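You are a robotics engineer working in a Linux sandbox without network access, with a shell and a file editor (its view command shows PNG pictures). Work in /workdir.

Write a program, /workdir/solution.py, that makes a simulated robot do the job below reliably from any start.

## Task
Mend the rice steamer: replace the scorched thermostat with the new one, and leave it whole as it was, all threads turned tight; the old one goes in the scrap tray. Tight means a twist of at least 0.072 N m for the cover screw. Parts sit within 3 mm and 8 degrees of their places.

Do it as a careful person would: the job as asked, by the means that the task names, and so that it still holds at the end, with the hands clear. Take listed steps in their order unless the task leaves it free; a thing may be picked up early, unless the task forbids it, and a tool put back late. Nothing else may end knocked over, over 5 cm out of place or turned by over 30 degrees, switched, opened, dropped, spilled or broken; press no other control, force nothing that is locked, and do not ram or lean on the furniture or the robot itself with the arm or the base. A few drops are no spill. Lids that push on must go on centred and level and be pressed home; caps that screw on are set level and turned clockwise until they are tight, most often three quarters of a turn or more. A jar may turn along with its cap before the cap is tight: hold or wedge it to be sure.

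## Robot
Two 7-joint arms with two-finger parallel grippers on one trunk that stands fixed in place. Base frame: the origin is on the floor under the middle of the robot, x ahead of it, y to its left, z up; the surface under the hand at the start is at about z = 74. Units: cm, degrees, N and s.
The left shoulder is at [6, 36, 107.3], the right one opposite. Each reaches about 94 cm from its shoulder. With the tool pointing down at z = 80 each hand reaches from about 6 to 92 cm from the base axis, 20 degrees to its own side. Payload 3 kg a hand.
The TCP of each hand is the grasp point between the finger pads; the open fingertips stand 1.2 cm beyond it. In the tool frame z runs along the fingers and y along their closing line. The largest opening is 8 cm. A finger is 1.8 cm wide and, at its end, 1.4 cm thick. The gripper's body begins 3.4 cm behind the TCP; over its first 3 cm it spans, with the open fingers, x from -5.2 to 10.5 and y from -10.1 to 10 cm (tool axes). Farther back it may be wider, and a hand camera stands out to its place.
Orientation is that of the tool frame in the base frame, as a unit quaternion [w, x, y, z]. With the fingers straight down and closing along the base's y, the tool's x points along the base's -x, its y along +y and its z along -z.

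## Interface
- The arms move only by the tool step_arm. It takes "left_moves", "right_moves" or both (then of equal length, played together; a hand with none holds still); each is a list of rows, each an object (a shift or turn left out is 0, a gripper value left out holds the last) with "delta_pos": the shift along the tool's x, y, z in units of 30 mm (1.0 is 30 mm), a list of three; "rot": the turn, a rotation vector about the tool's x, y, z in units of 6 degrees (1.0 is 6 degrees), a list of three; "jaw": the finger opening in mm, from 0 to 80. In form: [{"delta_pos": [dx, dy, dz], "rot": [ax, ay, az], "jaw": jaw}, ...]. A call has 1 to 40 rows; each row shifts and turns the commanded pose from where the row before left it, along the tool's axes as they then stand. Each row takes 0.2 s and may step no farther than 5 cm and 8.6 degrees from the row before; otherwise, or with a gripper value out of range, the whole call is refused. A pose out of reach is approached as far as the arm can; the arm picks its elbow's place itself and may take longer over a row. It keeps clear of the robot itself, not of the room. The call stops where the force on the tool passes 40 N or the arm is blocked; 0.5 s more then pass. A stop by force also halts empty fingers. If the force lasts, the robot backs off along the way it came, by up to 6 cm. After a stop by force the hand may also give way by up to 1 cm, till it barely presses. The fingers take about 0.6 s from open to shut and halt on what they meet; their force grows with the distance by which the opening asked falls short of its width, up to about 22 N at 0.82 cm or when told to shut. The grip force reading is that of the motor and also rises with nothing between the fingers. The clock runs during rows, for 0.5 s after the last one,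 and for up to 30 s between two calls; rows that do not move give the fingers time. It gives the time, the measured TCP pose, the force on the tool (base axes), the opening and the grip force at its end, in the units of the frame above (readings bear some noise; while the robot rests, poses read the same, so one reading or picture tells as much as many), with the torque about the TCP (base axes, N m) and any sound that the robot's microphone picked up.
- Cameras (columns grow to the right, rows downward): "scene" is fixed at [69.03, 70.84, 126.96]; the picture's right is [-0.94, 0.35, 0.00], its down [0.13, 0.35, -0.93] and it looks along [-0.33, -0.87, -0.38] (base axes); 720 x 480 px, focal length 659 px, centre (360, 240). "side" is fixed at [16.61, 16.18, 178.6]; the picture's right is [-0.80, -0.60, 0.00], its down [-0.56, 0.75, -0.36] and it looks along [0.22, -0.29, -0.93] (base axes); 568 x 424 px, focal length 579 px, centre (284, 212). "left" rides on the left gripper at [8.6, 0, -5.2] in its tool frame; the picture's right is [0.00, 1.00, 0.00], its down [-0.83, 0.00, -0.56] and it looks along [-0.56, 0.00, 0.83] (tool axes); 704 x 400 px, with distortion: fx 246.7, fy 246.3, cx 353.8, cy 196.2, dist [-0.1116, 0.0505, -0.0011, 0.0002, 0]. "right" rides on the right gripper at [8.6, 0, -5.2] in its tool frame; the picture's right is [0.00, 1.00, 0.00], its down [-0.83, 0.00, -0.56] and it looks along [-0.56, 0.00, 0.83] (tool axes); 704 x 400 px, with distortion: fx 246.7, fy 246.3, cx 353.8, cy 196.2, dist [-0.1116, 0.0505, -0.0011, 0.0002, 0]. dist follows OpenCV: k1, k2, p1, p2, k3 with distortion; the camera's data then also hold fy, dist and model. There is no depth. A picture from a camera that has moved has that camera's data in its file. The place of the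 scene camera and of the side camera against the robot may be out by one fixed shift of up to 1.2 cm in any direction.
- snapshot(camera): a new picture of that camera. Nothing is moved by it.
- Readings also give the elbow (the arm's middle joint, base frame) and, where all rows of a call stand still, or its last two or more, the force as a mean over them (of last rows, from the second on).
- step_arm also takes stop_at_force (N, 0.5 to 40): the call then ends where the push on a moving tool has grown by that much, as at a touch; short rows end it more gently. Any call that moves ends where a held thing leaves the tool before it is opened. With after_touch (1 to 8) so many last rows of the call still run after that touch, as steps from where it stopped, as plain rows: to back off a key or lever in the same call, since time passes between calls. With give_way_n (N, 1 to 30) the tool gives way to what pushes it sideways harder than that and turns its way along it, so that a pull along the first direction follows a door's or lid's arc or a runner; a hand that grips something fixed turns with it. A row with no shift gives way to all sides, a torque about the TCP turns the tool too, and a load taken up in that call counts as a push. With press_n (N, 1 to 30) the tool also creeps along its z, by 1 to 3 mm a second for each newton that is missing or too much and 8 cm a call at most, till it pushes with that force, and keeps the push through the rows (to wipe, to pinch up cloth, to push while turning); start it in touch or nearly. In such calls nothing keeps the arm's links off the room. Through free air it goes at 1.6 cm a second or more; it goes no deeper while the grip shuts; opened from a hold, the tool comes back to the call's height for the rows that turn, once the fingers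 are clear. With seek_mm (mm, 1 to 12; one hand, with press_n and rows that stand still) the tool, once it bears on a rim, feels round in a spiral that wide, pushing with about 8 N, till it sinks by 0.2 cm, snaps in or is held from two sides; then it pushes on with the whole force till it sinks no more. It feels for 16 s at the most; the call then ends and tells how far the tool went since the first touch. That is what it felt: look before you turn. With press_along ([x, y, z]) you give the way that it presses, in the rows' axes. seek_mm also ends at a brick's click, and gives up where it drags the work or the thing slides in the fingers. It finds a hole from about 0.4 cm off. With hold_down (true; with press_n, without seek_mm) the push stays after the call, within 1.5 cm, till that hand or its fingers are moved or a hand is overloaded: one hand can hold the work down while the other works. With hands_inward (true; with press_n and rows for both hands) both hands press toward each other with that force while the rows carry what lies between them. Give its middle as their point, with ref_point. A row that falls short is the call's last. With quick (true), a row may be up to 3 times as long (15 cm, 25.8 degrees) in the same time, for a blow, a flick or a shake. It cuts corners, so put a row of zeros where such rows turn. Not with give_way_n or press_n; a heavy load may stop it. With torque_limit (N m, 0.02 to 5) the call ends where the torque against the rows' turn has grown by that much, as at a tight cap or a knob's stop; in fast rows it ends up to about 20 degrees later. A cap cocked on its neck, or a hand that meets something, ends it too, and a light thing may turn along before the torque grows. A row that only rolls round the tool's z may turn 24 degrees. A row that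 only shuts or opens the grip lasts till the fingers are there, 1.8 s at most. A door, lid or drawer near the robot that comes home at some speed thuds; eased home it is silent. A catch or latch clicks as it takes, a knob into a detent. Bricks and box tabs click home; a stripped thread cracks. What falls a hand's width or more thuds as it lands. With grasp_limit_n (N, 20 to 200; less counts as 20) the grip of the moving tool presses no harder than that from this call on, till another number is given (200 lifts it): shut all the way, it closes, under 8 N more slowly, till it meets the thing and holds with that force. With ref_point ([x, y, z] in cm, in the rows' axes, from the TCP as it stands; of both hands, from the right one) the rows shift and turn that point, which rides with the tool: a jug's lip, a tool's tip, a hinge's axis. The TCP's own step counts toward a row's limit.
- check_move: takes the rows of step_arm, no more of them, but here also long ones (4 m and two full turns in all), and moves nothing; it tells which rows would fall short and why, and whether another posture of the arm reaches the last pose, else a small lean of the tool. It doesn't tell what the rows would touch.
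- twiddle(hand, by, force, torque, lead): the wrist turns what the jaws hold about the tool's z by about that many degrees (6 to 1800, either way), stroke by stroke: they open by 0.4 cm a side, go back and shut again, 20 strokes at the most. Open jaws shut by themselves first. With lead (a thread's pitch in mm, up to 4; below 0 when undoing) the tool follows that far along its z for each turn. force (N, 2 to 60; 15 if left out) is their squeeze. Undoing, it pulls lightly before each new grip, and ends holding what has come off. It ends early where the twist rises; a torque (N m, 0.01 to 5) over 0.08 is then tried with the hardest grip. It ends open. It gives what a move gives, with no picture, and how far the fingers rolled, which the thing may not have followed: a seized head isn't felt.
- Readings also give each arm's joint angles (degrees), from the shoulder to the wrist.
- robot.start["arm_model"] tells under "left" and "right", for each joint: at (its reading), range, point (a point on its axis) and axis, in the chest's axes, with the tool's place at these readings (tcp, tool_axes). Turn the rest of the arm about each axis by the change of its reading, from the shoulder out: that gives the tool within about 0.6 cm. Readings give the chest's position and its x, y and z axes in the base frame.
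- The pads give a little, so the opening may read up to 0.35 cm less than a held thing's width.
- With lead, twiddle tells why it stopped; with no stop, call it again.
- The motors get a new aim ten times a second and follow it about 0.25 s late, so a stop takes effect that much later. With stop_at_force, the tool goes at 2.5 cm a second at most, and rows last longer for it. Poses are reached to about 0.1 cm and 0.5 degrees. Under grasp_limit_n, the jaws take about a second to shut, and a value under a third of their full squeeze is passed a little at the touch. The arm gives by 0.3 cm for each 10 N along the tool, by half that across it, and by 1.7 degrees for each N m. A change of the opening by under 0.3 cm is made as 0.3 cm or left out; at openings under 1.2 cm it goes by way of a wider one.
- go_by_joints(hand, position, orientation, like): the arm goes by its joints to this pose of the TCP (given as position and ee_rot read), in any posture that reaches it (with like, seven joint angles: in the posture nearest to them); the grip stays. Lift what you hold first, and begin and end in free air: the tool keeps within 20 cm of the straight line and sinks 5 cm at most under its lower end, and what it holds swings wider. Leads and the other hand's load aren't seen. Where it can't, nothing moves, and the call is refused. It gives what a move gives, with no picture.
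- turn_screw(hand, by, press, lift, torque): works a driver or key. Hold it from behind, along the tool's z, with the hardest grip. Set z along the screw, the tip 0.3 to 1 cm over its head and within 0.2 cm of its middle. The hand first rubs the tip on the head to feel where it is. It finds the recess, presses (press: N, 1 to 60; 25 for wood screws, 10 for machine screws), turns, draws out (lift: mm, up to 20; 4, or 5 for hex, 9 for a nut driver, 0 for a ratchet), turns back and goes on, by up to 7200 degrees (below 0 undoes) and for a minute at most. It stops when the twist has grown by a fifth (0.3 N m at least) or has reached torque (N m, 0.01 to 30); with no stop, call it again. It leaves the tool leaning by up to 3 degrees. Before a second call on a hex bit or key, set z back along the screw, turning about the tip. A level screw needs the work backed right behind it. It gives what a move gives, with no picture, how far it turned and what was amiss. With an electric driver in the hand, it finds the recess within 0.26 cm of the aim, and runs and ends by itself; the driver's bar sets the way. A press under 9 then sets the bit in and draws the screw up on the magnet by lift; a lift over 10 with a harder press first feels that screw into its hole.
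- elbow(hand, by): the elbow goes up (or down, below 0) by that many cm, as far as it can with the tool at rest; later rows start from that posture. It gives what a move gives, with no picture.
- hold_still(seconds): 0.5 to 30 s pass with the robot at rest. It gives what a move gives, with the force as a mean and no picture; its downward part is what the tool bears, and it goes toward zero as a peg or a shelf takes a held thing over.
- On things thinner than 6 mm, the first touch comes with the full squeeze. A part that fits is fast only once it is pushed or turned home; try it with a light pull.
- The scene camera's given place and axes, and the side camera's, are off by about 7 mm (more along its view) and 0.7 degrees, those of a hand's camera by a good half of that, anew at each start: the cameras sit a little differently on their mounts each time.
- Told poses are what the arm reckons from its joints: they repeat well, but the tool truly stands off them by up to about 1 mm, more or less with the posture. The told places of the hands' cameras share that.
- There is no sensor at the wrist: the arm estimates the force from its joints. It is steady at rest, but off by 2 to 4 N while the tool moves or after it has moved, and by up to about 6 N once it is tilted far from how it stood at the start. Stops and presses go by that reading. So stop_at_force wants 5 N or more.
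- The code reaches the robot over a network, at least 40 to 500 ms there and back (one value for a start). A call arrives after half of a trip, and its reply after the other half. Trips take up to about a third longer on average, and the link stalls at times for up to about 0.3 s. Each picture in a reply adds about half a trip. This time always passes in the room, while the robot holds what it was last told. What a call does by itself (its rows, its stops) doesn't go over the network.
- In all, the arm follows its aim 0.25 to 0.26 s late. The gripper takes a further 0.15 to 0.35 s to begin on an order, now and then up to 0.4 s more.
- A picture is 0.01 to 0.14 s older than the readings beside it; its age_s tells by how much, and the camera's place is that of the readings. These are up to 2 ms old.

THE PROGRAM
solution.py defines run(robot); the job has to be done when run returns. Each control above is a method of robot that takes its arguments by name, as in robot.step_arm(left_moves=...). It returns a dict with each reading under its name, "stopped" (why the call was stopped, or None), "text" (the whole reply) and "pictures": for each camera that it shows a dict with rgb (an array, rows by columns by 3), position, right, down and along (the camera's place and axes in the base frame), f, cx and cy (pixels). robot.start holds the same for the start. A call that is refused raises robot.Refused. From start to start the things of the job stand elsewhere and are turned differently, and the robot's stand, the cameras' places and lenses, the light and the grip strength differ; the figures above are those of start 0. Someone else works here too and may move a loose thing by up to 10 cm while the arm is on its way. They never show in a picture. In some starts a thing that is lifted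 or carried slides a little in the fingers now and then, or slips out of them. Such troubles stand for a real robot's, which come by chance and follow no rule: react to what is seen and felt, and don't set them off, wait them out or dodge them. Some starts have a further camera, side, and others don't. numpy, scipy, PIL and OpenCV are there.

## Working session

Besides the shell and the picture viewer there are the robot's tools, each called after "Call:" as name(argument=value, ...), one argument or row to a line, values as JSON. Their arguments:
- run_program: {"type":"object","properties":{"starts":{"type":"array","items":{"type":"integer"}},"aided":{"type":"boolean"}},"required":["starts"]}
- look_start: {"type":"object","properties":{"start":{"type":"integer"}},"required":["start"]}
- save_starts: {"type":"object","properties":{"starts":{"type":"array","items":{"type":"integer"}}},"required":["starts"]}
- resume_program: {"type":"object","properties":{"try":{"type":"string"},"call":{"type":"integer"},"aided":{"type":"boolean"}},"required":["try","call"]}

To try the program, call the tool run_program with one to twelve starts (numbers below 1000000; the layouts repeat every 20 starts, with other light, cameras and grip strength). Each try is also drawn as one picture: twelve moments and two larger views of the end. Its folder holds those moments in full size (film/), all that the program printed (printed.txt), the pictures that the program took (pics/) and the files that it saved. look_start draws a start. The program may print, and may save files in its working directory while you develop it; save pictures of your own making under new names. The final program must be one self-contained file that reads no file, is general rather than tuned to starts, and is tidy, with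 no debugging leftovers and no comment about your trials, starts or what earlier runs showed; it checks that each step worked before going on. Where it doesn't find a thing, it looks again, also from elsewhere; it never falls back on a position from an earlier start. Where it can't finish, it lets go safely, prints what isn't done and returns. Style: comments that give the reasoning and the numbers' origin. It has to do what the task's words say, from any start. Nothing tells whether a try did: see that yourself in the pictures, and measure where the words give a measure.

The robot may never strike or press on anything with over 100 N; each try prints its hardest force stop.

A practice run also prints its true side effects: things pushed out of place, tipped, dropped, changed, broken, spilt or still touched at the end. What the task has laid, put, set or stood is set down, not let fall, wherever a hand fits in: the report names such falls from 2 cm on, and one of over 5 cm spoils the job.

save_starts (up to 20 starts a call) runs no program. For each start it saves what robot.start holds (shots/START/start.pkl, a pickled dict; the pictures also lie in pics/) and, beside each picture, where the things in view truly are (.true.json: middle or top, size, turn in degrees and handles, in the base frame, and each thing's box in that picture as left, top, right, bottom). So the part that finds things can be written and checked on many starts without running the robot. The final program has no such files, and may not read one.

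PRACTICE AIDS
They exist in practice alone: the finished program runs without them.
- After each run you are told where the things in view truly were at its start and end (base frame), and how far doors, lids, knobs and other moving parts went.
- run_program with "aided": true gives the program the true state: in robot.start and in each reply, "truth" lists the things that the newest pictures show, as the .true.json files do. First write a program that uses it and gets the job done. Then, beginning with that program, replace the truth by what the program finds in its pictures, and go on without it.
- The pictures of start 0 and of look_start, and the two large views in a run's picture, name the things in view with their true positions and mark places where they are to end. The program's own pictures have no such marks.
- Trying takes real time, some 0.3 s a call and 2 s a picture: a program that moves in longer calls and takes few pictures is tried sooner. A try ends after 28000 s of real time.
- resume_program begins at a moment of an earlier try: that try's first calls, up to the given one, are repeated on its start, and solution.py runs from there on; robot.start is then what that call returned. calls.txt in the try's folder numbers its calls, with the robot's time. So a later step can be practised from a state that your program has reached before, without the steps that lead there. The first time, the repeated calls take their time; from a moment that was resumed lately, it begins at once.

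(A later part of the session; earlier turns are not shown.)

```bash
cd /workdir && grep -v "stroke n\|draw_out\|set_tip/move\|settle/move\|LOOK" runs/038_start146/log.txt | sed -n '/STEP undo/,$p' | cut -c1-210 | sed -n '14,200p' | grep -v "ENTER\|FIT stroke" | head -130
```

```text
  124    FIT begin_screw/fetch_driver/hand_over [44.92 -0.07 31.06] y-91.2 l44.5 q 0.82 d [ 0.04  0.04 -0.1 ] [-0.81  0.44  0.53] 
  127     l hand_over/grasp/move n4 [45.    5.99 36.35] y-0.2 F [0.6 1.3 0. ] Tz -0.51 gap 5.0 J[ 13 -20  13] J7 -8.5 E[  3  35 140]    
  131     l hand_over/grasp/move n7 [45.06  4.27 34.73] y-0.3 F [ 0.9  0.7 -0.4] Tz -0.45 gap 5.0 J[ 14 -17  15] J7 -10.5 E[  4  34 140]    
  134     l grasp/close/jaws n2 [44.98  4.27 34.61] y-0.2 F [ 0.3  0.7 -1.1] Tz -0.35 gap 3.19 J[ 14 -17  15] J7 -9.7 E[  4  34 140]    
  135     l grasp/close/jaws n2 [44.98  4.27 34.61] y-0.2 F [ 0.4  0.9 -0.8] Tz -0.35 gap 3.12 J[ 14 -17  15] J7 -9.7 E[  4  34 140]    
  136     l hand_over/grasp/close n1 [44.98  4.27 34.61] y-0.2 F [ 0.3  0.7 -0.9] Tz -0.37 gap 3.12 J[ 14 -17  15] J7 -9.7 E[  4  34 140]    
  138     r hand_over/release/jaws n2 [44.99  0.02 31.05] y89.6 F [1.1 0.1 0.3] Tz 0.09 gap 2.62 J[ 12 -11  23] J7 -102.2 E[  7 -33 140]    
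  140     r hand_over/release/move n6 [44.94 -5.64 36.71] y89.6 F [ 0.8 -0.6 -1.4] Tz -0.08 gap 2.62 J[  9 -21  18] J7 -98.5 E[  2 -34 140]    
  143     r hand_over/park/travel n11 [ 55.06 -31.02  27.96] y89.8 F [-0.4  0.5 -0.3] Tz -0.05 gap 2.62 J[-9 -7 14] J7 -85.8 E[ 10 -35 140]    
  145     l begin_screw/gauge_driver/travel n10 [54.71 27.52 26.97] y-0.1 F [ 1.  -0.1 -0.9] Tz -0.18 gap 3.12 J[-4 -6 13] J7 8.5 E[ 11  34 140]    
  145    FIT undo/begin_screw/gauge_driver [54.79 27.46 26.96] y179.9 l0.7 q 0.82 d [-0.06 -0.04  0.01] [-0.1  -0.74  0.  ] 
  145   SPOT cover [57.8  13.42 14.82] y0.0 l0.2 moved 0.22 [0.96] 0.2s bottom [57.8, 13.5, 90.7] y-90.0 t0
  148     l begin_screw/gauge_driver/travel n6 [57.63 19.5  26.97] y-0.1 F [-0.1  1.6 -1.3] Tz -0.13 gap 3.12 J[ 0  2 17] J7 18.1 E[ 15  33 139]    
  150     l gauge_driver/travel/move n3 [57.64 19.53 23.78] y-0.1 F [0.8 0.6 0.1] Tz -0.12 gap 3.12 J[ 1  5 17] J7 18.9 E[ 16  33 138]    
  153     l begin_screw/gauge_driver/touch n15 [57.69 19.53 22.26] y-0.1 F [0.5 1.5 0.7] Tz -0.1 gap 3.12 J[ 1  6 17] J7 19.4 E[ 17  33 138]   STOP in row 1 the force on the tool changed by as much as was asked
  154     l begin_screw/gauge_driver/touch n7 [57.7  19.53 22.26] y-0.1 F [0.9 1.9 0.5] Tz -0.09 gap 3.12 J[ 1  6 17] J7 19.4 E[ 17  33 138]   STOP in row 3 the force on the tool changed by as much as was asked
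  154    FIT undo/begin_screw/gauge_driver [54.86 27.46 19.61] y-5.9 l89.9 q 0.78 d [ 0.   -0.03  0.01] [ 0.   -0.17  0.39] 
  155     l begin_screw/gauge_driver/move n3 [57.6  19.55 23.57] y-0.1 F [-0.5  1.4 -1.2] Tz -0.25 gap 3.12 J[ 1  5 17] J7 18.9 E[ 16  33 138]    
  157     l begin_screw/gauge_driver/move n3 [57.71 21.06 23.51] y-0.1 F [ 0.1  0.6 -0.8] Tz -0.26 gap 3.12 J[ 0  4 16] J7 17.1 E[ 16  34 138]    
  160     l undo/begin_screw n10 [57.67 21.01 23.57] y146.2 F [ 1.   0.7 -1. ] Tz -0.28 gap 3.12 J[-7  4 23] J7 -196.2 E[ 16  34 138]    
  165     l stroke/enter/set_tip n5 [57.92 21.03 22.47] y145.9 F [-1.5  1.6  8. ] Tz -0.18 gap 3.12 J[-7  6 23] J7 -195.6 E[ 17  34 138]  screw [57.8, 21.1, 89.9] y-90.0 t0 ; screw [57.8, 5.9, 89.9] y-90.0 t0 ;
  165   AIM tip [-0.15 -0.04  7.36] screw [57.75 21.11 14.9 ] shift [0. 0.] cover yaw 0.1
  170   DEPTH was 0.08 now 0.17
  179     l stroke/enter/set_tip n5 [57.77 21.04 22.42] y145.9 F [0.2 1.1 7.3] Tz -0.17 gap 3.12 J[-3  6 19] J7 -196.0 E[ 17  34 138]  screw [57.8, 21.1, 89.9] y150.0 t0 ; screw [57.8, 5.9, 89.9] y-90.0 t0 ; sc
  179   AIM tip [-0.03 -0.08  7.36] screw [57.74 21.1  14.9 ] shift [0. 0.] cover yaw 0.1
  184   DEPTH was 0.17 now 0.22
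  194     l stroke/enter/set_tip n5 [57.68 21.03 22.48] y145.9 F [1.5 1.6 7.5] Tz -0.18 gap 3.12 J[ 0  5 16] J7 -196.0 E[ 17  34 138]  screw [57.8, 21.1, 90.0] y61.0 t0 ; screw [57.8, 5.9, 89.9] y-90.0 t0 ; scr
  194   AIM tip [-0.02 -0.1   7.36] screw [57.72 21.12 14.9 ] shift [0. 0.] cover yaw 0.0
  200   DEPTH was 0.22 now 0.29
  210     l stroke/enter/set_tip n5 [57.77 20.99 22.54] y145.8 F [-1.6  3.3  7.5] Tz -0.14 gap 3.12 J[ 2  5 14] J7 -196.3 E[ 17  34 138]  screw [57.8, 21.1, 90.1] y-25.0 t0 ; screw [57.8, 5.9, 89.9] y-90.0 t0 ;
  210   AIM tip [-0.05 -0.1   7.36] screw [57.74 21.11 14.9 ] shift [0. 0.] cover yaw 0.1
  215   DEPTH was 0.29 now 0.33
  225     l stroke/enter/set_tip n5 [57.78 21.   22.59] y145.9 F [0.9 1.5 6.2] Tz -0.04 gap 3.1 J[ 4  5 13] J7 -196.5 E[ 17  34 138]  screw [57.8, 21.1, 90.1] y-114.0 t0 ; screw [57.8, 5.9, 89.9] y-90.0 t0 ; sc
  225   AIM tip [-0.02 -0.11  7.36] screw [57.76 21.11 14.9 ] shift [0. 0.] cover yaw 0.1
  232   DEPTH was 0.33 now 0.39
  242     l stroke/enter/set_tip n5 [57.69 21.05 22.64] y145.8 F [-0.1 -0.2  4.5] Tz -0.08 gap 3.1 J[ 4  5 12] J7 -197.0 E[ 17  34 138]  screw [57.8, 21.1, 90.2] y155.0 t0 ; screw [57.8, 5.9, 89.9] y-90.0 t0 ; 
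  242   AIM tip [ 0.02 -0.1   7.36] screw [57.75 21.12 14.9 ] shift [0. 0.] cover yaw 0.0
  247   DEPTH was 0.39 now 0.44
  258     l stroke/enter/set_tip n5 [57.8  20.93 22.7 ] y145.9 F [0.5 3.1 5.1] Tz 0.0 gap 3.1 J[ 5  5 11] J7 -196.3 E[ 17  33 138]  screw [57.8, 21.1, 90.2] y66.0 t0 ; screw [57.8, 5.9, 89.9] y-90.0 t0 ; screw 
  258   AIM tip [-0.04 -0.11  7.36] screw [57.76 21.11 14.9 ] shift [0. 0.] cover yaw 0.0
  265   DEPTH was 0.44 now 0.51
  275     l stroke/enter/set_tip n5 [57.74 21.02 22.76] y145.6 F [-0.5  3.4  6.4] Tz -0.11 gap 3.1 J[ 5  5 11] J7 -197.1 E[ 17  33 138]  screw [57.8, 21.1, 90.3] y-25.0 t0 ; screw [57.8, 5.9, 89.9] y-90.0 t0 ; 
  275   AIM tip [-0.05 -0.11  7.36] screw [57.76 21.09 14.9 ] shift [0. 0.] cover yaw 0.0
  280   DEPTH was 0.51 now 0.53
  290     l stroke/enter/set_tip n5 [57.8  20.97 22.89] y145.7 F [-1.8  1.9  7.3] Tz -0.14 gap 3.1 J[ 6  5 10] J7 -196.9 E[ 17  33 138]  screw [57.8, 21.1, 90.3] y-128.0 t0 ; screw [57.8, 5.9, 89.9] y-90.0 t0 ;
  290   AIM tip [-0.06 -0.11  7.36] screw [57.76 21.11 14.9 ] shift [0. 0.] cover yaw 0.0
  294   DEPTH was 0.53 now 0.49
  301     l stroke/enter/set_tip n5 [57.9  20.97 22.86] y-129.1 F [-1.8  1.9  5.7] Tz -0.05 gap 3.15 J[9 5 7] J7 -112.0 E[ 17  33 138]  screw [57.8, 21.1, 90.3] y-129.0 t0 ; screw [57.8, 5.9, 89.9] y-90.0 t0 ; 
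  301   AIM tip [-0.06 -0.13  7.36] screw [57.75 21.05 14.9 ] shift [0. 0.] cover yaw 0.0
  303   DEPTH was 0.49 now 0.47
  312     l stroke/enter/set_tip n5 [57.78 20.96 22.87] y154.3 F [-0.7  3.7  5.8] Tz -0.09 gap 3.19 J[ 6  5 10] J7 -188.6 E[ 17  33 138]  screw [57.8, 21.1, 90.3] y-127.0 t0 ; screw [57.8, 5.9, 89.9] y-90.0 t0 
  312   AIM tip [-0.13 -0.14  7.36] screw [57.76 21.1  14.9 ] shift [0. 0.] cover yaw 0.0
  313   DEPTH was 0.47 now 0.47
  321     l stroke/enter/set_tip n5 [57.97 20.79 22.95] y163.1 F [-1.4  0.7  6.2] Tz 0.02 gap 3.34 J[ 6  5 10] J7 -179.7 E[ 17  33 138]  screw [57.8, 21.1, 90.3] y-126.0 t0 ; screw [57.8, 5.9, 89.9] y-90.0 t0 ;
  321   AIM tip [-0.22 -0.15  7.36] screw [57.73 21.08 14.9 ] shift [0. 0.] cover yaw 0.3
  322     l stroke/enter/move n3 [57.86 20.81 23.38] y163.1 F [ 0.7  0.8 -0.6] Tz -0.15 gap 3.34 J[ 6  5 10] J7 -179.7 E[ 16  33 138]    
  327     l stroke/enter/set_tip n5 [58.17 20.83 23.  ] y163.1 F [-1.4  1.6  6.3] Tz -0.05 gap 3.34 J[ 6  6 10] J7 -179.6 E[ 17  33 138]  screw [57.8, 21.1, 90.3] y-126.0 t0 ; screw [57.8, 5.9, 89.9] y-90.0 t0 
  327   AIM tip [-0.25 -0.15  7.36] screw [57.72 21.09 14.9 ] shift [0.2 0. ] cover yaw 0.3
  329     l stroke/enter/move n3 [58.06 20.8  23.37] y163.0 F [ 0.4  0.9 -1.5] Tz -0.19 gap 3.33 J[ 6  5 10] J7 -179.8 E[ 17  33 138]    
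  334     l stroke/enter/set_tip n5 [57.63 20.93 22.99] y163.1 F [-1.1  1.8  6.2] Tz -0.06 gap 3.33 J[ 6  5 10] J7 -180.2 E[ 16  33 138]  screw [57.8, 21.1, 90.3] y-126.0 t0 ; screw [57.8, 5.9, 89.9] y-90.0 t0 
  334   AIM tip [-0.16 -0.14  7.36] screw [57.72 21.09 14.9 ] shift [-0.2  0. ] cover yaw 0.2
  335     l stroke/enter/move n3 [57.62 20.94 23.36] y163.0 F [-0.5  0.7 -1.4] Tz -0.24 gap 3.33 J[ 6  4 10] J7 -180.4 E[ 16  34 138]    
  340     l stroke/enter/set_tip n5 [58.02 21.   22.83] y163.0 F [ 0.  -0.8  4.1] Tz -0.13 gap 3.33 J[ 6  6 10] J7 -180.2 E[ 17  33 138]  screw [57.8, 21.1, 90.3] y-126.0 t0 ; screw [57.8, 5.9, 89.9] y-90.0 t0 
  340   AIM tip [-0.2  -0.14  7.36] screw [57.74 21.09 14.9 ] shift [0.1  0.17] cover yaw 0.3
  342   DEPTH was 0.47 now 0.44
  349     l stroke/enter/set_tip n5 [58.04 20.97 22.68] y169.2 F [-1.2  1.3  5.1] Tz -0.03 gap 3.5 J[ 6  6 10] J7 -173.5 E[ 17  33 138]  screw [57.8, 21.1, 90.3] y-127.0 t0 ; screw [57.9, 5.9, 89.9] y-90.0 t0 ;
  349   AIM tip [-0.3  -0.09  7.36] screw [57.73 21.09 14.9 ] shift [0.05 0.09] cover yaw 0.4
  351   DEPTH was 0.44 now 0.42
  359     l stroke/enter/set_tip n5 [58.15 21.07 22.98] y178.1 F [-1.7  0.8  6.7] Tz -0.05 gap 3.55 J[ 6  6 10] J7 -165.0 E[ 17  33 138]  screw [57.8, 21.1, 90.3] y-126.0 t0 ; screw [57.9, 5.9, 89.9] y-90.0 t0 
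  359   AIM tip [-0.29 -0.04  7.36] screw [57.74 21.08 14.9 ] shift [0.05 0.09] cover yaw 0.5
  360     l stroke/enter/move n3 [58.06 21.05 23.41] y178.1 F [ 0.3  0.  -0.9] Tz -0.36 gap 3.55 J[ 6  5 10] J7 -165.0 E[ 17  33 138]    
  362 PRINT Trying again: the screwdriver or the cover has shifted.
  366     l begin_screw/gauge_driver/travel n14 [54.63 27.52 26.96] y-0.2 F [1.1 0.3 0.1] Tz -0.2 gap 3.55 J[ 6 -6  4] J7 9.6 E[ 11  35 140]    
  366    FIT undo/begin_screw/gauge_driver [54.94 27.61 27.08] y179.7 l1.4 q 0.55 d [-0.3   0.07 -0.11] [0.9  1.52 0.  ] 
  366    FIT undo/begin_screw/gauge_driver [54.93 27.6  27.09] y179.7 l1.2 q 0.53 d [-0.57  0.06 -0.12] [ 0.87  1.34 -0.  ] 
  366    FIT undo/begin_screw/gauge_driver [54.94 27.6  27.08] y179.7 l1.3 q 0.49 d [-0.02  0.07 -0.12] [ 0.76  1.45 -0.  ] 
  366    FIT undo/begin_screw/gauge_driver [54.94 27.6  27.08] y179.7 l1.4 q 0.52 d [-0.3  -0.   -0.12] [ 0.79  1.49 -0.  ] 
  366    FIT undo/begin_screw/gauge_driver [54.93 27.6  27.09] y179.7 l1.3 q 0.53 d [-0.29  0.13 -0.12] [0.77 1.47 0.  ] 
  366    FIT undo/begin_screw/gauge_driver [55.51 27.58 26.44] y179.7 l2.2 q 0.32 d [-0.87  0.04  0.25] [ 0.56  2.38 -0.  ] 
  366    FIT undo/begin_screw/gauge_driver [54.93 27.6  27.09] y179.7 l1.3 q 0.54 d [-0.29  0.07  0.16] [ 0.8   1.45 -0.  ] 
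  366    FIT undo/begin_screw/gauge_driver [54.93 27.6  27.08] y179.7 l1.4 q 0.53 d [-0.29  0.07 -0.12] [0.19 1.47 0.  ] 
  366    FIT undo/begin_screw/gauge_driver [54.94 27.6  27.08] y179.7 l1.3 q 0.53 d [-0.3   0.07 -0.12] [1.45 1.44 0.  ] 
  366    FIT undo/begin_screw/gauge_driver [54.94 27.61 27.08] y179.8 l1.4 q 0.52 d [-0.29  0.07 -0.14] [ 0.82 -4.13 -0.  ] 
  366    FIT undo/begin_screw/gauge_driver [54.93 27.59 27.09] y179.7 l1.2 q 0.52 d [-0.3   0.06 -0.09] [ 0.78  6.91 -0.  ] 
  366   SPOT cover [57.79 13.45 14.83] y0.4 l0.2 moved 0.08 [0.95] 0.2s bottom [57.8, 13.5, 90.7] y-90.0 t0
  369     l begin_screw/gauge_driver/travel n6 [57.53 19.72 27.05] y-0.1 F [ 0.   0.3 -1.1] Tz -0.05 gap 3.55 J[10  2  8] J7 17.4 E[ 15  33 139]    
  370     l gauge_driver/travel/move n3 [57.48 19.53 23.63] y-0.1 F [ 0.6  1.2 -0.7] Tz -0.11 gap 3.55 J[10  4  8] J7 18.4 E[ 16  33 138]    
  373     l begin_screw/gauge_driver/touch n15 [57.52 19.54 22.13] y-0.1 F [-0.7  1.4  0.4] Tz 0.04 gap 3.55 J[10  6  8] J7 18.6 E[ 17  33 138]   STOP in row 1 the force on the tool changed by as much as was as
  374     l begin_screw/gauge_driver/touch n8 [57.48 19.55 22.13] y-0.1 F [ 0.   1.3 -0.4] Tz -0.04 gap 3.55 J[10  6  8] J7 18.6 E[ 17  33 138]   STOP in row 3 the force on the tool changed by as much as was as
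  374    FIT undo/begin_screw/gauge_driver [54.89 27.48 19.73] y-106.1 l89.2 q 0.51 d [ 0.   -0.01  0.01] [ 0.   -0.03  0.08] 
  376     l begin_screw/gauge_driver/move n3 [57.49 19.69 23.44] y-0.1 F [ 0.9  0.2 -2.1] Tz -0.33 gap 3.55 J[10  4  8] J7 17.7 E[ 16  33 138]    
  377     l begin_screw/gauge_driver/move n3 [57.5  21.1  23.38] y-0.2 F [ 0.  -0.4 -1.9] Tz -0.21 gap 3.55 J[9 4 7] J7 16.8 E[ 16  33 138]    
  380     l undo/begin_screw n10 [57.49 21.13 23.44] y146.0 F [-0.1  0.4  0.3] Tz -0.18 gap 3.55 J[ 2  4 15] J7 -196.7 E[ 16  34 138]    
  386     l stroke/enter/set_tip n5 [57.92 20.98 22.75] y146.2 F [-0.1  0.3  5.9] Tz -0.03 gap 3.55 J[ 2  5 14] J7 -196.8 E[ 17  34 138]  screw [57.8, 21.1, 90.3] y-126.0 t0 ; screw [57.9, 5.9, 89.9] y-90.0 t0 
  386   AIM tip [-0.23 -0.12  7.23] screw [57.71 21.11 14.9 ] shift [0. 0.] cover yaw 0.4
  389   DEPTH was 0.42 now 0.52
  397     l stroke/enter/set_tip n5 [57.8  21.04 22.65] y-176.3 F [-0.4  1.2  5.4] Tz -0.11 gap 3.57 J[ 3  5 13] J7 -159.0 E[ 17  34 138]  screw [57.8, 21.1, 90.3] y-126.0 t0 ; screw [57.9, 5.9, 89.9] y-89.0 t0
  397   AIM tip [-0.13 -0.09  7.23] screw [57.71 21.11 14.9 ] shift [0. 0.] cover yaw 0.5
  398   DEPTH was 0.52 now 0.49
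  406     l stroke/enter/set_tip n5 [57.89 21.03 22.72] y-156.1 F [-3.1  1.6  4.8] Tz 0.02 gap 3.55 J[ 4  6 12] J7 -138.8 E[ 17  33 138]  screw [57.8, 21.1, 90.3] y-126.0 t0 ; screw [57.9, 5.9, 89.9] y-89.0 t0 
  406   AIM tip [-0.18 -0.12  7.23] screw [57.74 21.1  14.9 ] shift [0. 0.] cover yaw 0.5
  408   DEPTH was 0.49 now 0.45
  415     l stroke/enter/set_tip n5 [57.88 21.08 22.56] y-150.3 F [-0.4  0.6  4.5] Tz 0.04 gap 3.59 J[ 4  5 12] J7 -133.4 E[ 17  33 138]  screw [57.8, 21.1, 90.3] y-128.0 t0 ; screw [57.9, 5.9, 89.9] y-89.0 t0 
  415   AIM tip [-0.18 -0.15  7.23] screw [57.71 21.11 14.9 ] shift [0. 0.] cover yaw 0.4
  417   DEPTH was 0.45 now 0.41
  425     l stroke/enter/set_tip n5 [57.91 21.09 22.54] y-139.8 F [-0.7  0.   5.3] Tz 0.01 gap 3.53 J[ 5  5 12] J7 -122.6 E[ 17  33 138]  screw [57.8, 21.1, 90.3] y-127.0 t0 ; screw [57.9, 5.9, 89.9] y-89.0 t0 
  425   AIM tip [-0.12 -0.14  7.23] screw [57.73 21.1  14.9 ] shift [0. 0.] cover yaw 0.5
  427   DEPTH was 0.41 now 0.38
  432 PRINT Trying again: the screwdriver or the cover has shifted.
  436     l begin_screw/gauge_driver/travel n15 [54.62 27.59 27.01] y-0.2 F [0.8 0.2 0.2] Tz -0.14 gap 3.42 J[ 2 -6  7] J7 8.7 E[ 11  35 140]    
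  436    FIT undo/begin_screw/gauge_driver [55.1  27.46 27.15] y179.8 l5.7 q 0.78 d [-0.47 -0.12 -0.17] [-0.76  5.59 -0.  ] 
  436   SPOT cover [57.79 13.43 14.8 ] y0.5 l0.2 moved 0.12 [0.95] 0.2s bottom [57.8, 13.5, 90.7] y-90.0 t0
  439     l begin_screw/gauge_driver/travel n6 [57.8  19.65 26.94] y-0.2 F [-0.3  2.   0.3] Tz -0.22 gap 3.42 J[ 6  2 12] J7 17.8 E[ 15  33 139]    
  440     l gauge_driver/travel/move n3 [57.73 19.66 23.45] y-0.2 F [0.9 0.5 0.4] Tz -0.17 gap 3.42 J[ 6  5 12] J7 18.3 E[ 17  33 138]    
  443     l begin_screw/gauge_driver/touch n15 [57.77 19.65 21.97] y-0.2 F [-0.1  0.2  0.6] Tz -0.01 gap 3.42 J[ 6  6 11] J7 18.5 E[ 17  33 138]   STOP in row 1 the force on the tool changed by as much as was a
  445     l begin_screw/gauge_driver/touch n8 [57.74 19.66 21.97] y-0.2 F [-0.4  0.9 -0.2] Tz -0.02 gap 3.42 J[ 6  6 11] J7 18.5 E[ 17  33 138]   STOP in row 3 the force on the tool changed by as much as was as
  445    FIT undo/begin_screw/gauge_driver [54.64 27.47 19.92] y-179.2 l89.9 q 0.76 d [ 0.    0.02 -0.01] [ 0.    0.27 -0.13] 
```

```bash
cd /workdir && cat build.sh && wc -l src/*.py && cat src/head.py src/see.py
```

```text
#!/bin/sh
cd /workdir && cat src/head.py src/see.py src/things.py src/arm.py src/job.py > solution.py
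for f in "$@"; do cat dev/$f.py >> solution.py; done
python3 -m py_compile solution.py && rm -rf __pycache__ && wc -l solution.py
  186 src/arm.py
   95 src/head.py
  583 src/job.py
  227 src/see.py
  111 src/things.py
 1202 total
"""Mends the rice steamer: swaps its scorched thermostat for the new one.

The steamer stands upside down on a wooden board. Under its screwed cover lie, from the top, a
switch lever, a spring and the thermostat. Everything is located with the two hand cameras, and
heights are confirmed by touch.

Poses are 4 x 4 matrices in the base frame (cm, degrees), but z counts from the top of the board.
"""
from collections import namedtuple
from contextlib import suppress

import cv2
import numpy as np
from numpy.linalg import inv, norm
from scipy.spatial.transform import Rotation


class Trouble(Exception):
    """The job cannot go on."""


class Mishap(Trouble):
    """A step went wrong in a way that starting it again may cure."""


class Halted(Mishap):
    """A hand did not get to where it was sent."""


class Stuck(Mishap):
    """The cover is still held fast."""


# ---------------------------------------------------------------- geometry
UP = np.array([0.0, 0.0, 1.0])
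DOWN = np.diag([-1.0, 1.0, -1.0])  # fingers straight down, closing along y


def turn(axis, degrees):
    return Rotation.from_euler(axis, degrees, degrees=True).as_matrix()


def rotvec(R):
    return Rotation.from_matrix(R).as_rotvec(degrees=True)


def rotmat(v):
    return Rotation.from_rotvec(v, degrees=True).as_matrix()


def wrap(degrees):
    return (degrees + 180.0) % 360.0 - 180.0


def heading(v):
    return np.degrees(np.arctan2(v[1], v[0]))


def lean(axis):
    return np.degrees(np.arccos(min(abs(axis[2]), 1.0)))


def at(p, z):
    return np.array([p[0], p[1], z])


def down(yaw):
    return turn("z", yaw) @ DOWN


def pose(p=(0, 0, 0), R=np.eye(3)):
    return np.vstack([np.column_stack([R, p]), [0, 0, 0, 1]])


def nudge(d):
    return pose(d[:3], rotmat(d[3:]))


def raised(T, height):
    return pose(height * UP) @ T


def spins(T, step):
    """T turned about its own z in steps, all the way round."""
    return [T @ pose(R=turn("z", yaw)) for yaw in range(0, 360, step)]


def near(A, B, distance, angle):
    return norm(A[:3, 3] - B[:3, 3]) < distance and norm(rotvec(A[:3, :3].T @ B[:3, :3])) < angle


def carry(T, points):
    return np.asarray(points, float) @ T[:3, :3].T + T[:3, 3]


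# ---------------------------------------------------------------- seeing
# A thing's shape is a list of convex pieces. Each piece is a cloud of points and a tint: the way in
# which its colour differs from what surrounds it. A pose is found by pulling the pieces'
# outlines onto edges of that tint. Tints are ratios of colours, so light and cast drop out.
DARK = np.array([-1.0, -1.0, -1.0]) / 3
YELLOW = np.array([0.0, 1.5, -1.5])
GREEN = np.array([-1.0, 1.0, 0.0])
LEAF = np.array([-1.0, 0.5, -0.5])  # green against grey, whether lit or in shade
STEEL = np.array([-0.5, -2.3, 1.8])  # grey against wood, whether it glints or not
STREAK = np.zeros(3)  # a thin line, dark in some lights and glinting in others
UNSEEN = None  # a piece that only hides others

Piece = namedtuple("Piece", "cloud tint hides weight", defaults=(False, 1.0))


def drum(radius, heights, x=0.0, y=0.0, sides=48):
    a = np.arange(sides) * 2 * np.pi / sides
    rings = np.broadcast_arrays(np.atleast_1d(radius), np.atleast_1d(heights))
    return np.vstack([np.column_stack([x + r * np.cos(a), y + r * np.sin(a), np.full(sides, z)])
                      for r, z in zip(*rings)])


def block(xs, ys, zs):
    return np.array([[x, y, z] for x in xs for y in ys for z in zs], float)


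def moved(shape, T):
    return [piece._replace(cloud=carry(T, piece.cloud)) for piece in shape]


class View:
    """A hand camera's picture. `seat` is the camera's told pose in the tool frame, and `mount`
    the shift and turn from there to its true one."""

    def __init__(self, picture, tool, seat, mount, gap):
        self.rgb = cv2.GaussianBlur(picture["rgb"].astype(np.float32), (0, 0), 0.7)
        self.tool, self.seat, self.mount = tool, seat, mount
        self.focal = np.array([picture["f"], picture.get("fy", picture["f"])])
        self.centre = np.array([picture["cx"], picture["cy"]])
        self.lens = picture.get("dist", np.zeros(5))
        self.clear = np.zeros(self.rgb.shape[:2], np.uint8)
        self.clear[3:-3, 3:-3] = 1
        for part in self.own_hand(gap):
            self.blank(self.clear, carry(tool, part))

    @staticmethod
    def own_hand(gap):
        """The gripper's body, fingertips and finger links, with a millimetre or two to spare."""
        yield block((-3.2, 3.2), np.linspace(-10, 10, 9), (-3.9,))
        for side in (-1, 1):
            yield block((-1.05, 1.05), side * (gap / 2 + np.array([-0.05, 1.55])), (1.3, -1.3))
            yield np.vstack([block((-1.05, 1.05), side * (gap / 2 + np.array([0.4, 1.6])), (-0.6,)),
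                             block((-1.5, 1.5), side * (gap / 2 + np.array([0.3, 3.8])), (-4.2,))])

    def camera(self, mount=None):
        mount = self.mount if mount is None else mount
        return self.tool @ pose(self.seat[:3, 3] + mount[:3], rotmat(mount[3:]) @ self.seat[:3, :3])

    def flat(self, points, mount=None):
        """Where the points would lie in a picture without distortion, at unit focal length."""
        local = carry(inv(self.camera(mount)), points)
        return local[..., :2] / np.maximum(local[..., 2:], 0.1)

    def pixels(self, points, mount=None):
        x, y = np.moveaxis(np.clip(self.flat(points, mount), -5, 5), -1, 0)
        k1, k2, p1, p2, k3 = self.lens
        r2 = x * x + y * y
        swell = 1 + r2 * (k1 + r2 * (k2 + r2 * k3))
        bent = [x * swell + 2 * p1 * x * y + p2 * (r2 + 2 * x * x),
                y * swell + 2 * p2 * x * y + p1 * (r2 + 2 * y * y)]
        return self.centre + self.focal * np.stack(bent, -1)

    def blank(self, mask, cloud):
        cv2.fillConvexPoly(mask, cv2.convexHull(np.round(self.pixels(cloud)).astype(np.int32)), 0)

    def hide(self, shape, T):
        """Leaves out the part of the picture that a held thing fills."""
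        for piece in shape:
            self.blank(self.clear, carry(T, piece.cloud))
        self.clear = cv2.erode(self.clear, np.ones((5, 5), np.uint8))

    @staticmethod
    def sample(image, uv, mode=cv2.INTER_LINEAR):
        uv = np.clip(uv, -9, 9999).astype(np.float32)
        return cv2.remap(image, uv[..., 0], uv[..., 1], mode)

    def from_above(self, middle, half, cell):
        """The level square round `middle` as a map (rows along y): colours, and where it is in view."""
        steps = np.arange(-half, half + cell / 2, cell)
        grid = middle + np.stack([*np.meshgrid(steps, steps), np.zeros((len(steps),) * 2)], -1)
        uv = self.pixels(grid)
        return grid, self.sample(self.rgb, uv), self.sample(self.clear, uv, cv2.INTER_NEAREST) > 0

    def outline(self, piece, T):
        """Points, about 3 px apart, on the piece's outline in this picture, and its outward normals."""
        cloud = carry(T, piece.cloud)
        flat = self.flat(cloud).astype(np.float32)
        ring = cv2.convexHull(flat, returnPoints=False)[:, 0]
        ring = np.append(ring, ring[0]) if len(ring) > 2 else ring
        run = np.append(0, np.cumsum(norm(np.diff(flat[ring], axis=0), axis=1))) * self.focal[0]
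        count = int(np.clip(run[-1] / 3, 8, 300))
        marks = (np.arange(count) + 0.5) * run[-1] / count
        points, ahead = (np.column_stack([np.interp(marks + lead, run, c) for c in piece.cloud[ring].T])
                         for lead in (0, 0.2))
        along = self.pixels(carry(T, ahead)) - self.pixels(carry(T, points)) + 1e-9
        return points, along[:, ::-1] * [1, -1] / norm(along, axis=1, keepdims=True)

    def edges(self, shape, T, reach):
        """For each outline point in view: the best edge within `reach` px along its normal."""
        eye = self.camera()[:3, 3]
        far = [norm(carry(T, piece.cloud.mean(0)) - eye) for piece in shape]
        rows = []
        for piece, own in zip(shape, far):
            if piece.tint is UNSEEN:
                continue
            points, normals = self.outline(piece, T)
            mask = self.clear.copy()
            for other, distance in zip(shape, far):
                if other.hides and distance < own:
                    self.blank(mask, carry(T, other.cloud))
            seen = self.sample(mask, self.pixels(carry(T, points))[None], cv2.INTER_NEAREST)[0] > 0
            rows.append(np.column_stack([points, normals, np.tile([*piece.tint, piece.weight], (len(points), 1))])[seen])
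        points, normals, tints, weights = np.split(np.vstack(rows), [3, 5, 8], axis=1)
        if not len(points):
            return points, normals, normals, weights[:, 0], weights[:, 0]
        uv = self.pixels(carry(T, points))
        steps = np.arange(-np.ceil(reach) - 3, np.ceil(reach) + 3.1, 0.5)
        across = uv[:, None] + steps[:, None] * normals[:, None]
        profile = sum(self.sample(self.rgb, across + k * normals[:, None, ::-1] * [1, -1]) for k in (-1, 0, 1)) / 3
        profile /= profile.mean(1, keepdims=True) + 10  # the 10 keeps grain in the dark from counting
        fall = np.einsum("nkc,nc->nk", profile[:, 4:-6] - profile[:, 6:-4], tints)
        ridge = np.abs((profile[:, :-10] + profile[:, 10:]) / 2 - profile[:, 5:-5]).mean(2)
        answer = np.where(tints.any(1, keepdims=True), fall, ridge)
        steps, inner = steps[6:-6], answer[:, 1:-1]
        peaks = np.where((inner >= answer[:, :-2]) & (inner >= answer[:, 2:]), np.maximum(inner, 0), 0)
        best = np.argmax(peaks * np.exp(-(steps / reach) ** 2), axis=1)
        index = np.arange(len(best))
        before, top, after = (answer[index, best + k] for k in range(3))
        offset = steps[best] + np.clip(0.25 * (after - before) / (2 * top - before - after + 1e-9), -0.25, 0.25)
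        # Grain makes edges of 0.02 or so; from 0.08 on an edge counts in full.
        trust = np.clip((peaks[index, best] - 0.02) / 0.06, 0, 1)
        return points, normals, uv + offset[:, None] * normals, trust, weights[:, 0]


def fit(views, shape, T, give, reach=8.0, mount_give=np.zeros(6)):
    """Refines the pose T. `give` is how far it may be off along and about its own axes (cm, degrees).
    Returns the pose, the share of the outline that lies on edges, and the camera mount."""
    give, mount = np.append(give, mount_give).astype(float), views[0].mount
    free = give > 0
    x = np.zeros(free.sum())

    def state(x):
        d = np.zeros(12)
        d[free] = x * give[free]
        return T @ nudge(d[:6]), mount + d[6:]

    def misses(x):
        now, seat = state(x)
        return np.concatenate([np.sum((view.pixels(carry(now, points), seat) - uv) * normals, axis=1)
                               for view, (points, normals, uv, _, _) in zip(views, found)])

    for span in np.geomspace(reach, 2.0, 6):
        found = [view.edges(shape, state(x)[0], span) for view in views]
        trust, weight = (np.concatenate([f[k] for f in found]) for k in (3, 4))
        if len(trust) < 12:
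            return T, 0.0, mount
        for _ in range(3):
            miss = misses(x)
            slope = np.column_stack([(misses(x + 0.01 * e) - miss) / 0.01 for e in np.eye(len(x))])
            pull = slope.T * trust * weight / (1 + (3 * miss / span) ** 2)
            x = x - np.linalg.solve(pull @ slope + np.eye(len(x)), pull @ miss + x)
        for view in views:
            view.mount = state(x)[1]
    now, mount = state(x)
    # What is hidden doesn't count against a pose, unless that is over half of the outline.
    whole = sum(len(view.outline(piece, now)[0]) * piece.weight
                for view in views for piece in shape if piece.tint is not UNSEEN)
    return now, np.sum(weight * trust * (np.abs(misses(x)) < 1.2)) / max(weight.sum(), whole / 2), mount


def search(view, shape, T, radius, yaws, count):
    """Rough poses within `radius` of T, best first. A sketch of the shape, as the camera would
    see it at each yaw, is laid over a map of the picture's local contrasts."""
    cloud = np.vstack([piece.cloud for piece in shape]) @ T[:3, :3].T
    size = norm(cloud[:, :2], axis=1).max() + 2.5
    cell, level = max(0.12, size / 50), np.median(cloud[:, 2])
    n, m = int(size / cell), int(radius / cell)
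    middle = T[:3, 3] + level * UP
    grid, colours, seen = view.from_above(middle, (n + m) * cell, cell)

    logs, known = np.log(colours + 10), seen[..., None].astype(np.float32)
    logs -= 0.7 * logs.mean(2, keepdims=True)  # shade changes brightness far more than hue
    around = cv2.GaussianBlur(np.dstack([logs * known, known]), (0, 0), 0.9 / cell)
    field = (logs - around[..., :3] / (around[..., 3:] + 1e-6)) * known
    sight = middle - view.camera()[:3, 3]
    scores = []
    for yaw in yaws:
        sketch = np.zeros((2 * n + 1, 2 * n + 1, 3), np.float32)
        for piece in shape:
            if piece.tint is not UNSEEN:
                points = piece.cloud @ (turn("z", yaw) @ T[:3, :3]).T - level * UP
                shadow = (points - points[:, 2:] * sight / sight[2])[:, :2] / cell + n
                hull = cv2.convexHull(np.round(8 * shadow).astype(np.int32))
                sketch += cv2.fillConvexPoly(np.zeros_like(sketch), hull, piece.tint.tolist(), shift=3)
        near = cv2.GaussianBlur(np.abs(sketch).sum(2), (0, 0), 0.5 / cell)
        clutter = cv2.matchTemplate((field ** 2).sum(2), near / near.sum(), cv2.TM_CCORR)
        scores.append(cv2.matchTemplate(field, sketch, cv2.TM_CCORR) / np.sqrt(clutter + 0.003))
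    scores, away = np.array(scores), grid[n:-n, n:-n] - middle
    scores[:, norm(away, axis=2) > radius] = -np.inf
    poses = []
    for _ in range(count):
        k, i, j = np.unravel_index(np.argmax(scores), scores.shape)
        poses.append(pose(T[:3, 3] + away[i, j], turn("z", yaws[k]) @ T[:3, :3]))
        alike = np.abs(wrap(np.array(yaws) - yaws[k])) < 25
        scores[alike[:, None, None] & (norm(away - away[i, j], axis=2) < 1.5)] = -np.inf
    return poses


def refit(view, shape, T, give, good=0.6):
    """Like fit, but starts afresh from either side while the outline is poorly met."""
    give = np.array(give, float)
    best = fit([view], shape, T, give)
    for d in [s * g for g in np.diag(give)[give > 0] for s in (0.7, -0.7)]:
        if best[1] >= good:
            break
        best = max(best, fit([view], shape, T @ nudge(d), give), key=lambda result: result[1])
    return best[:2]
```

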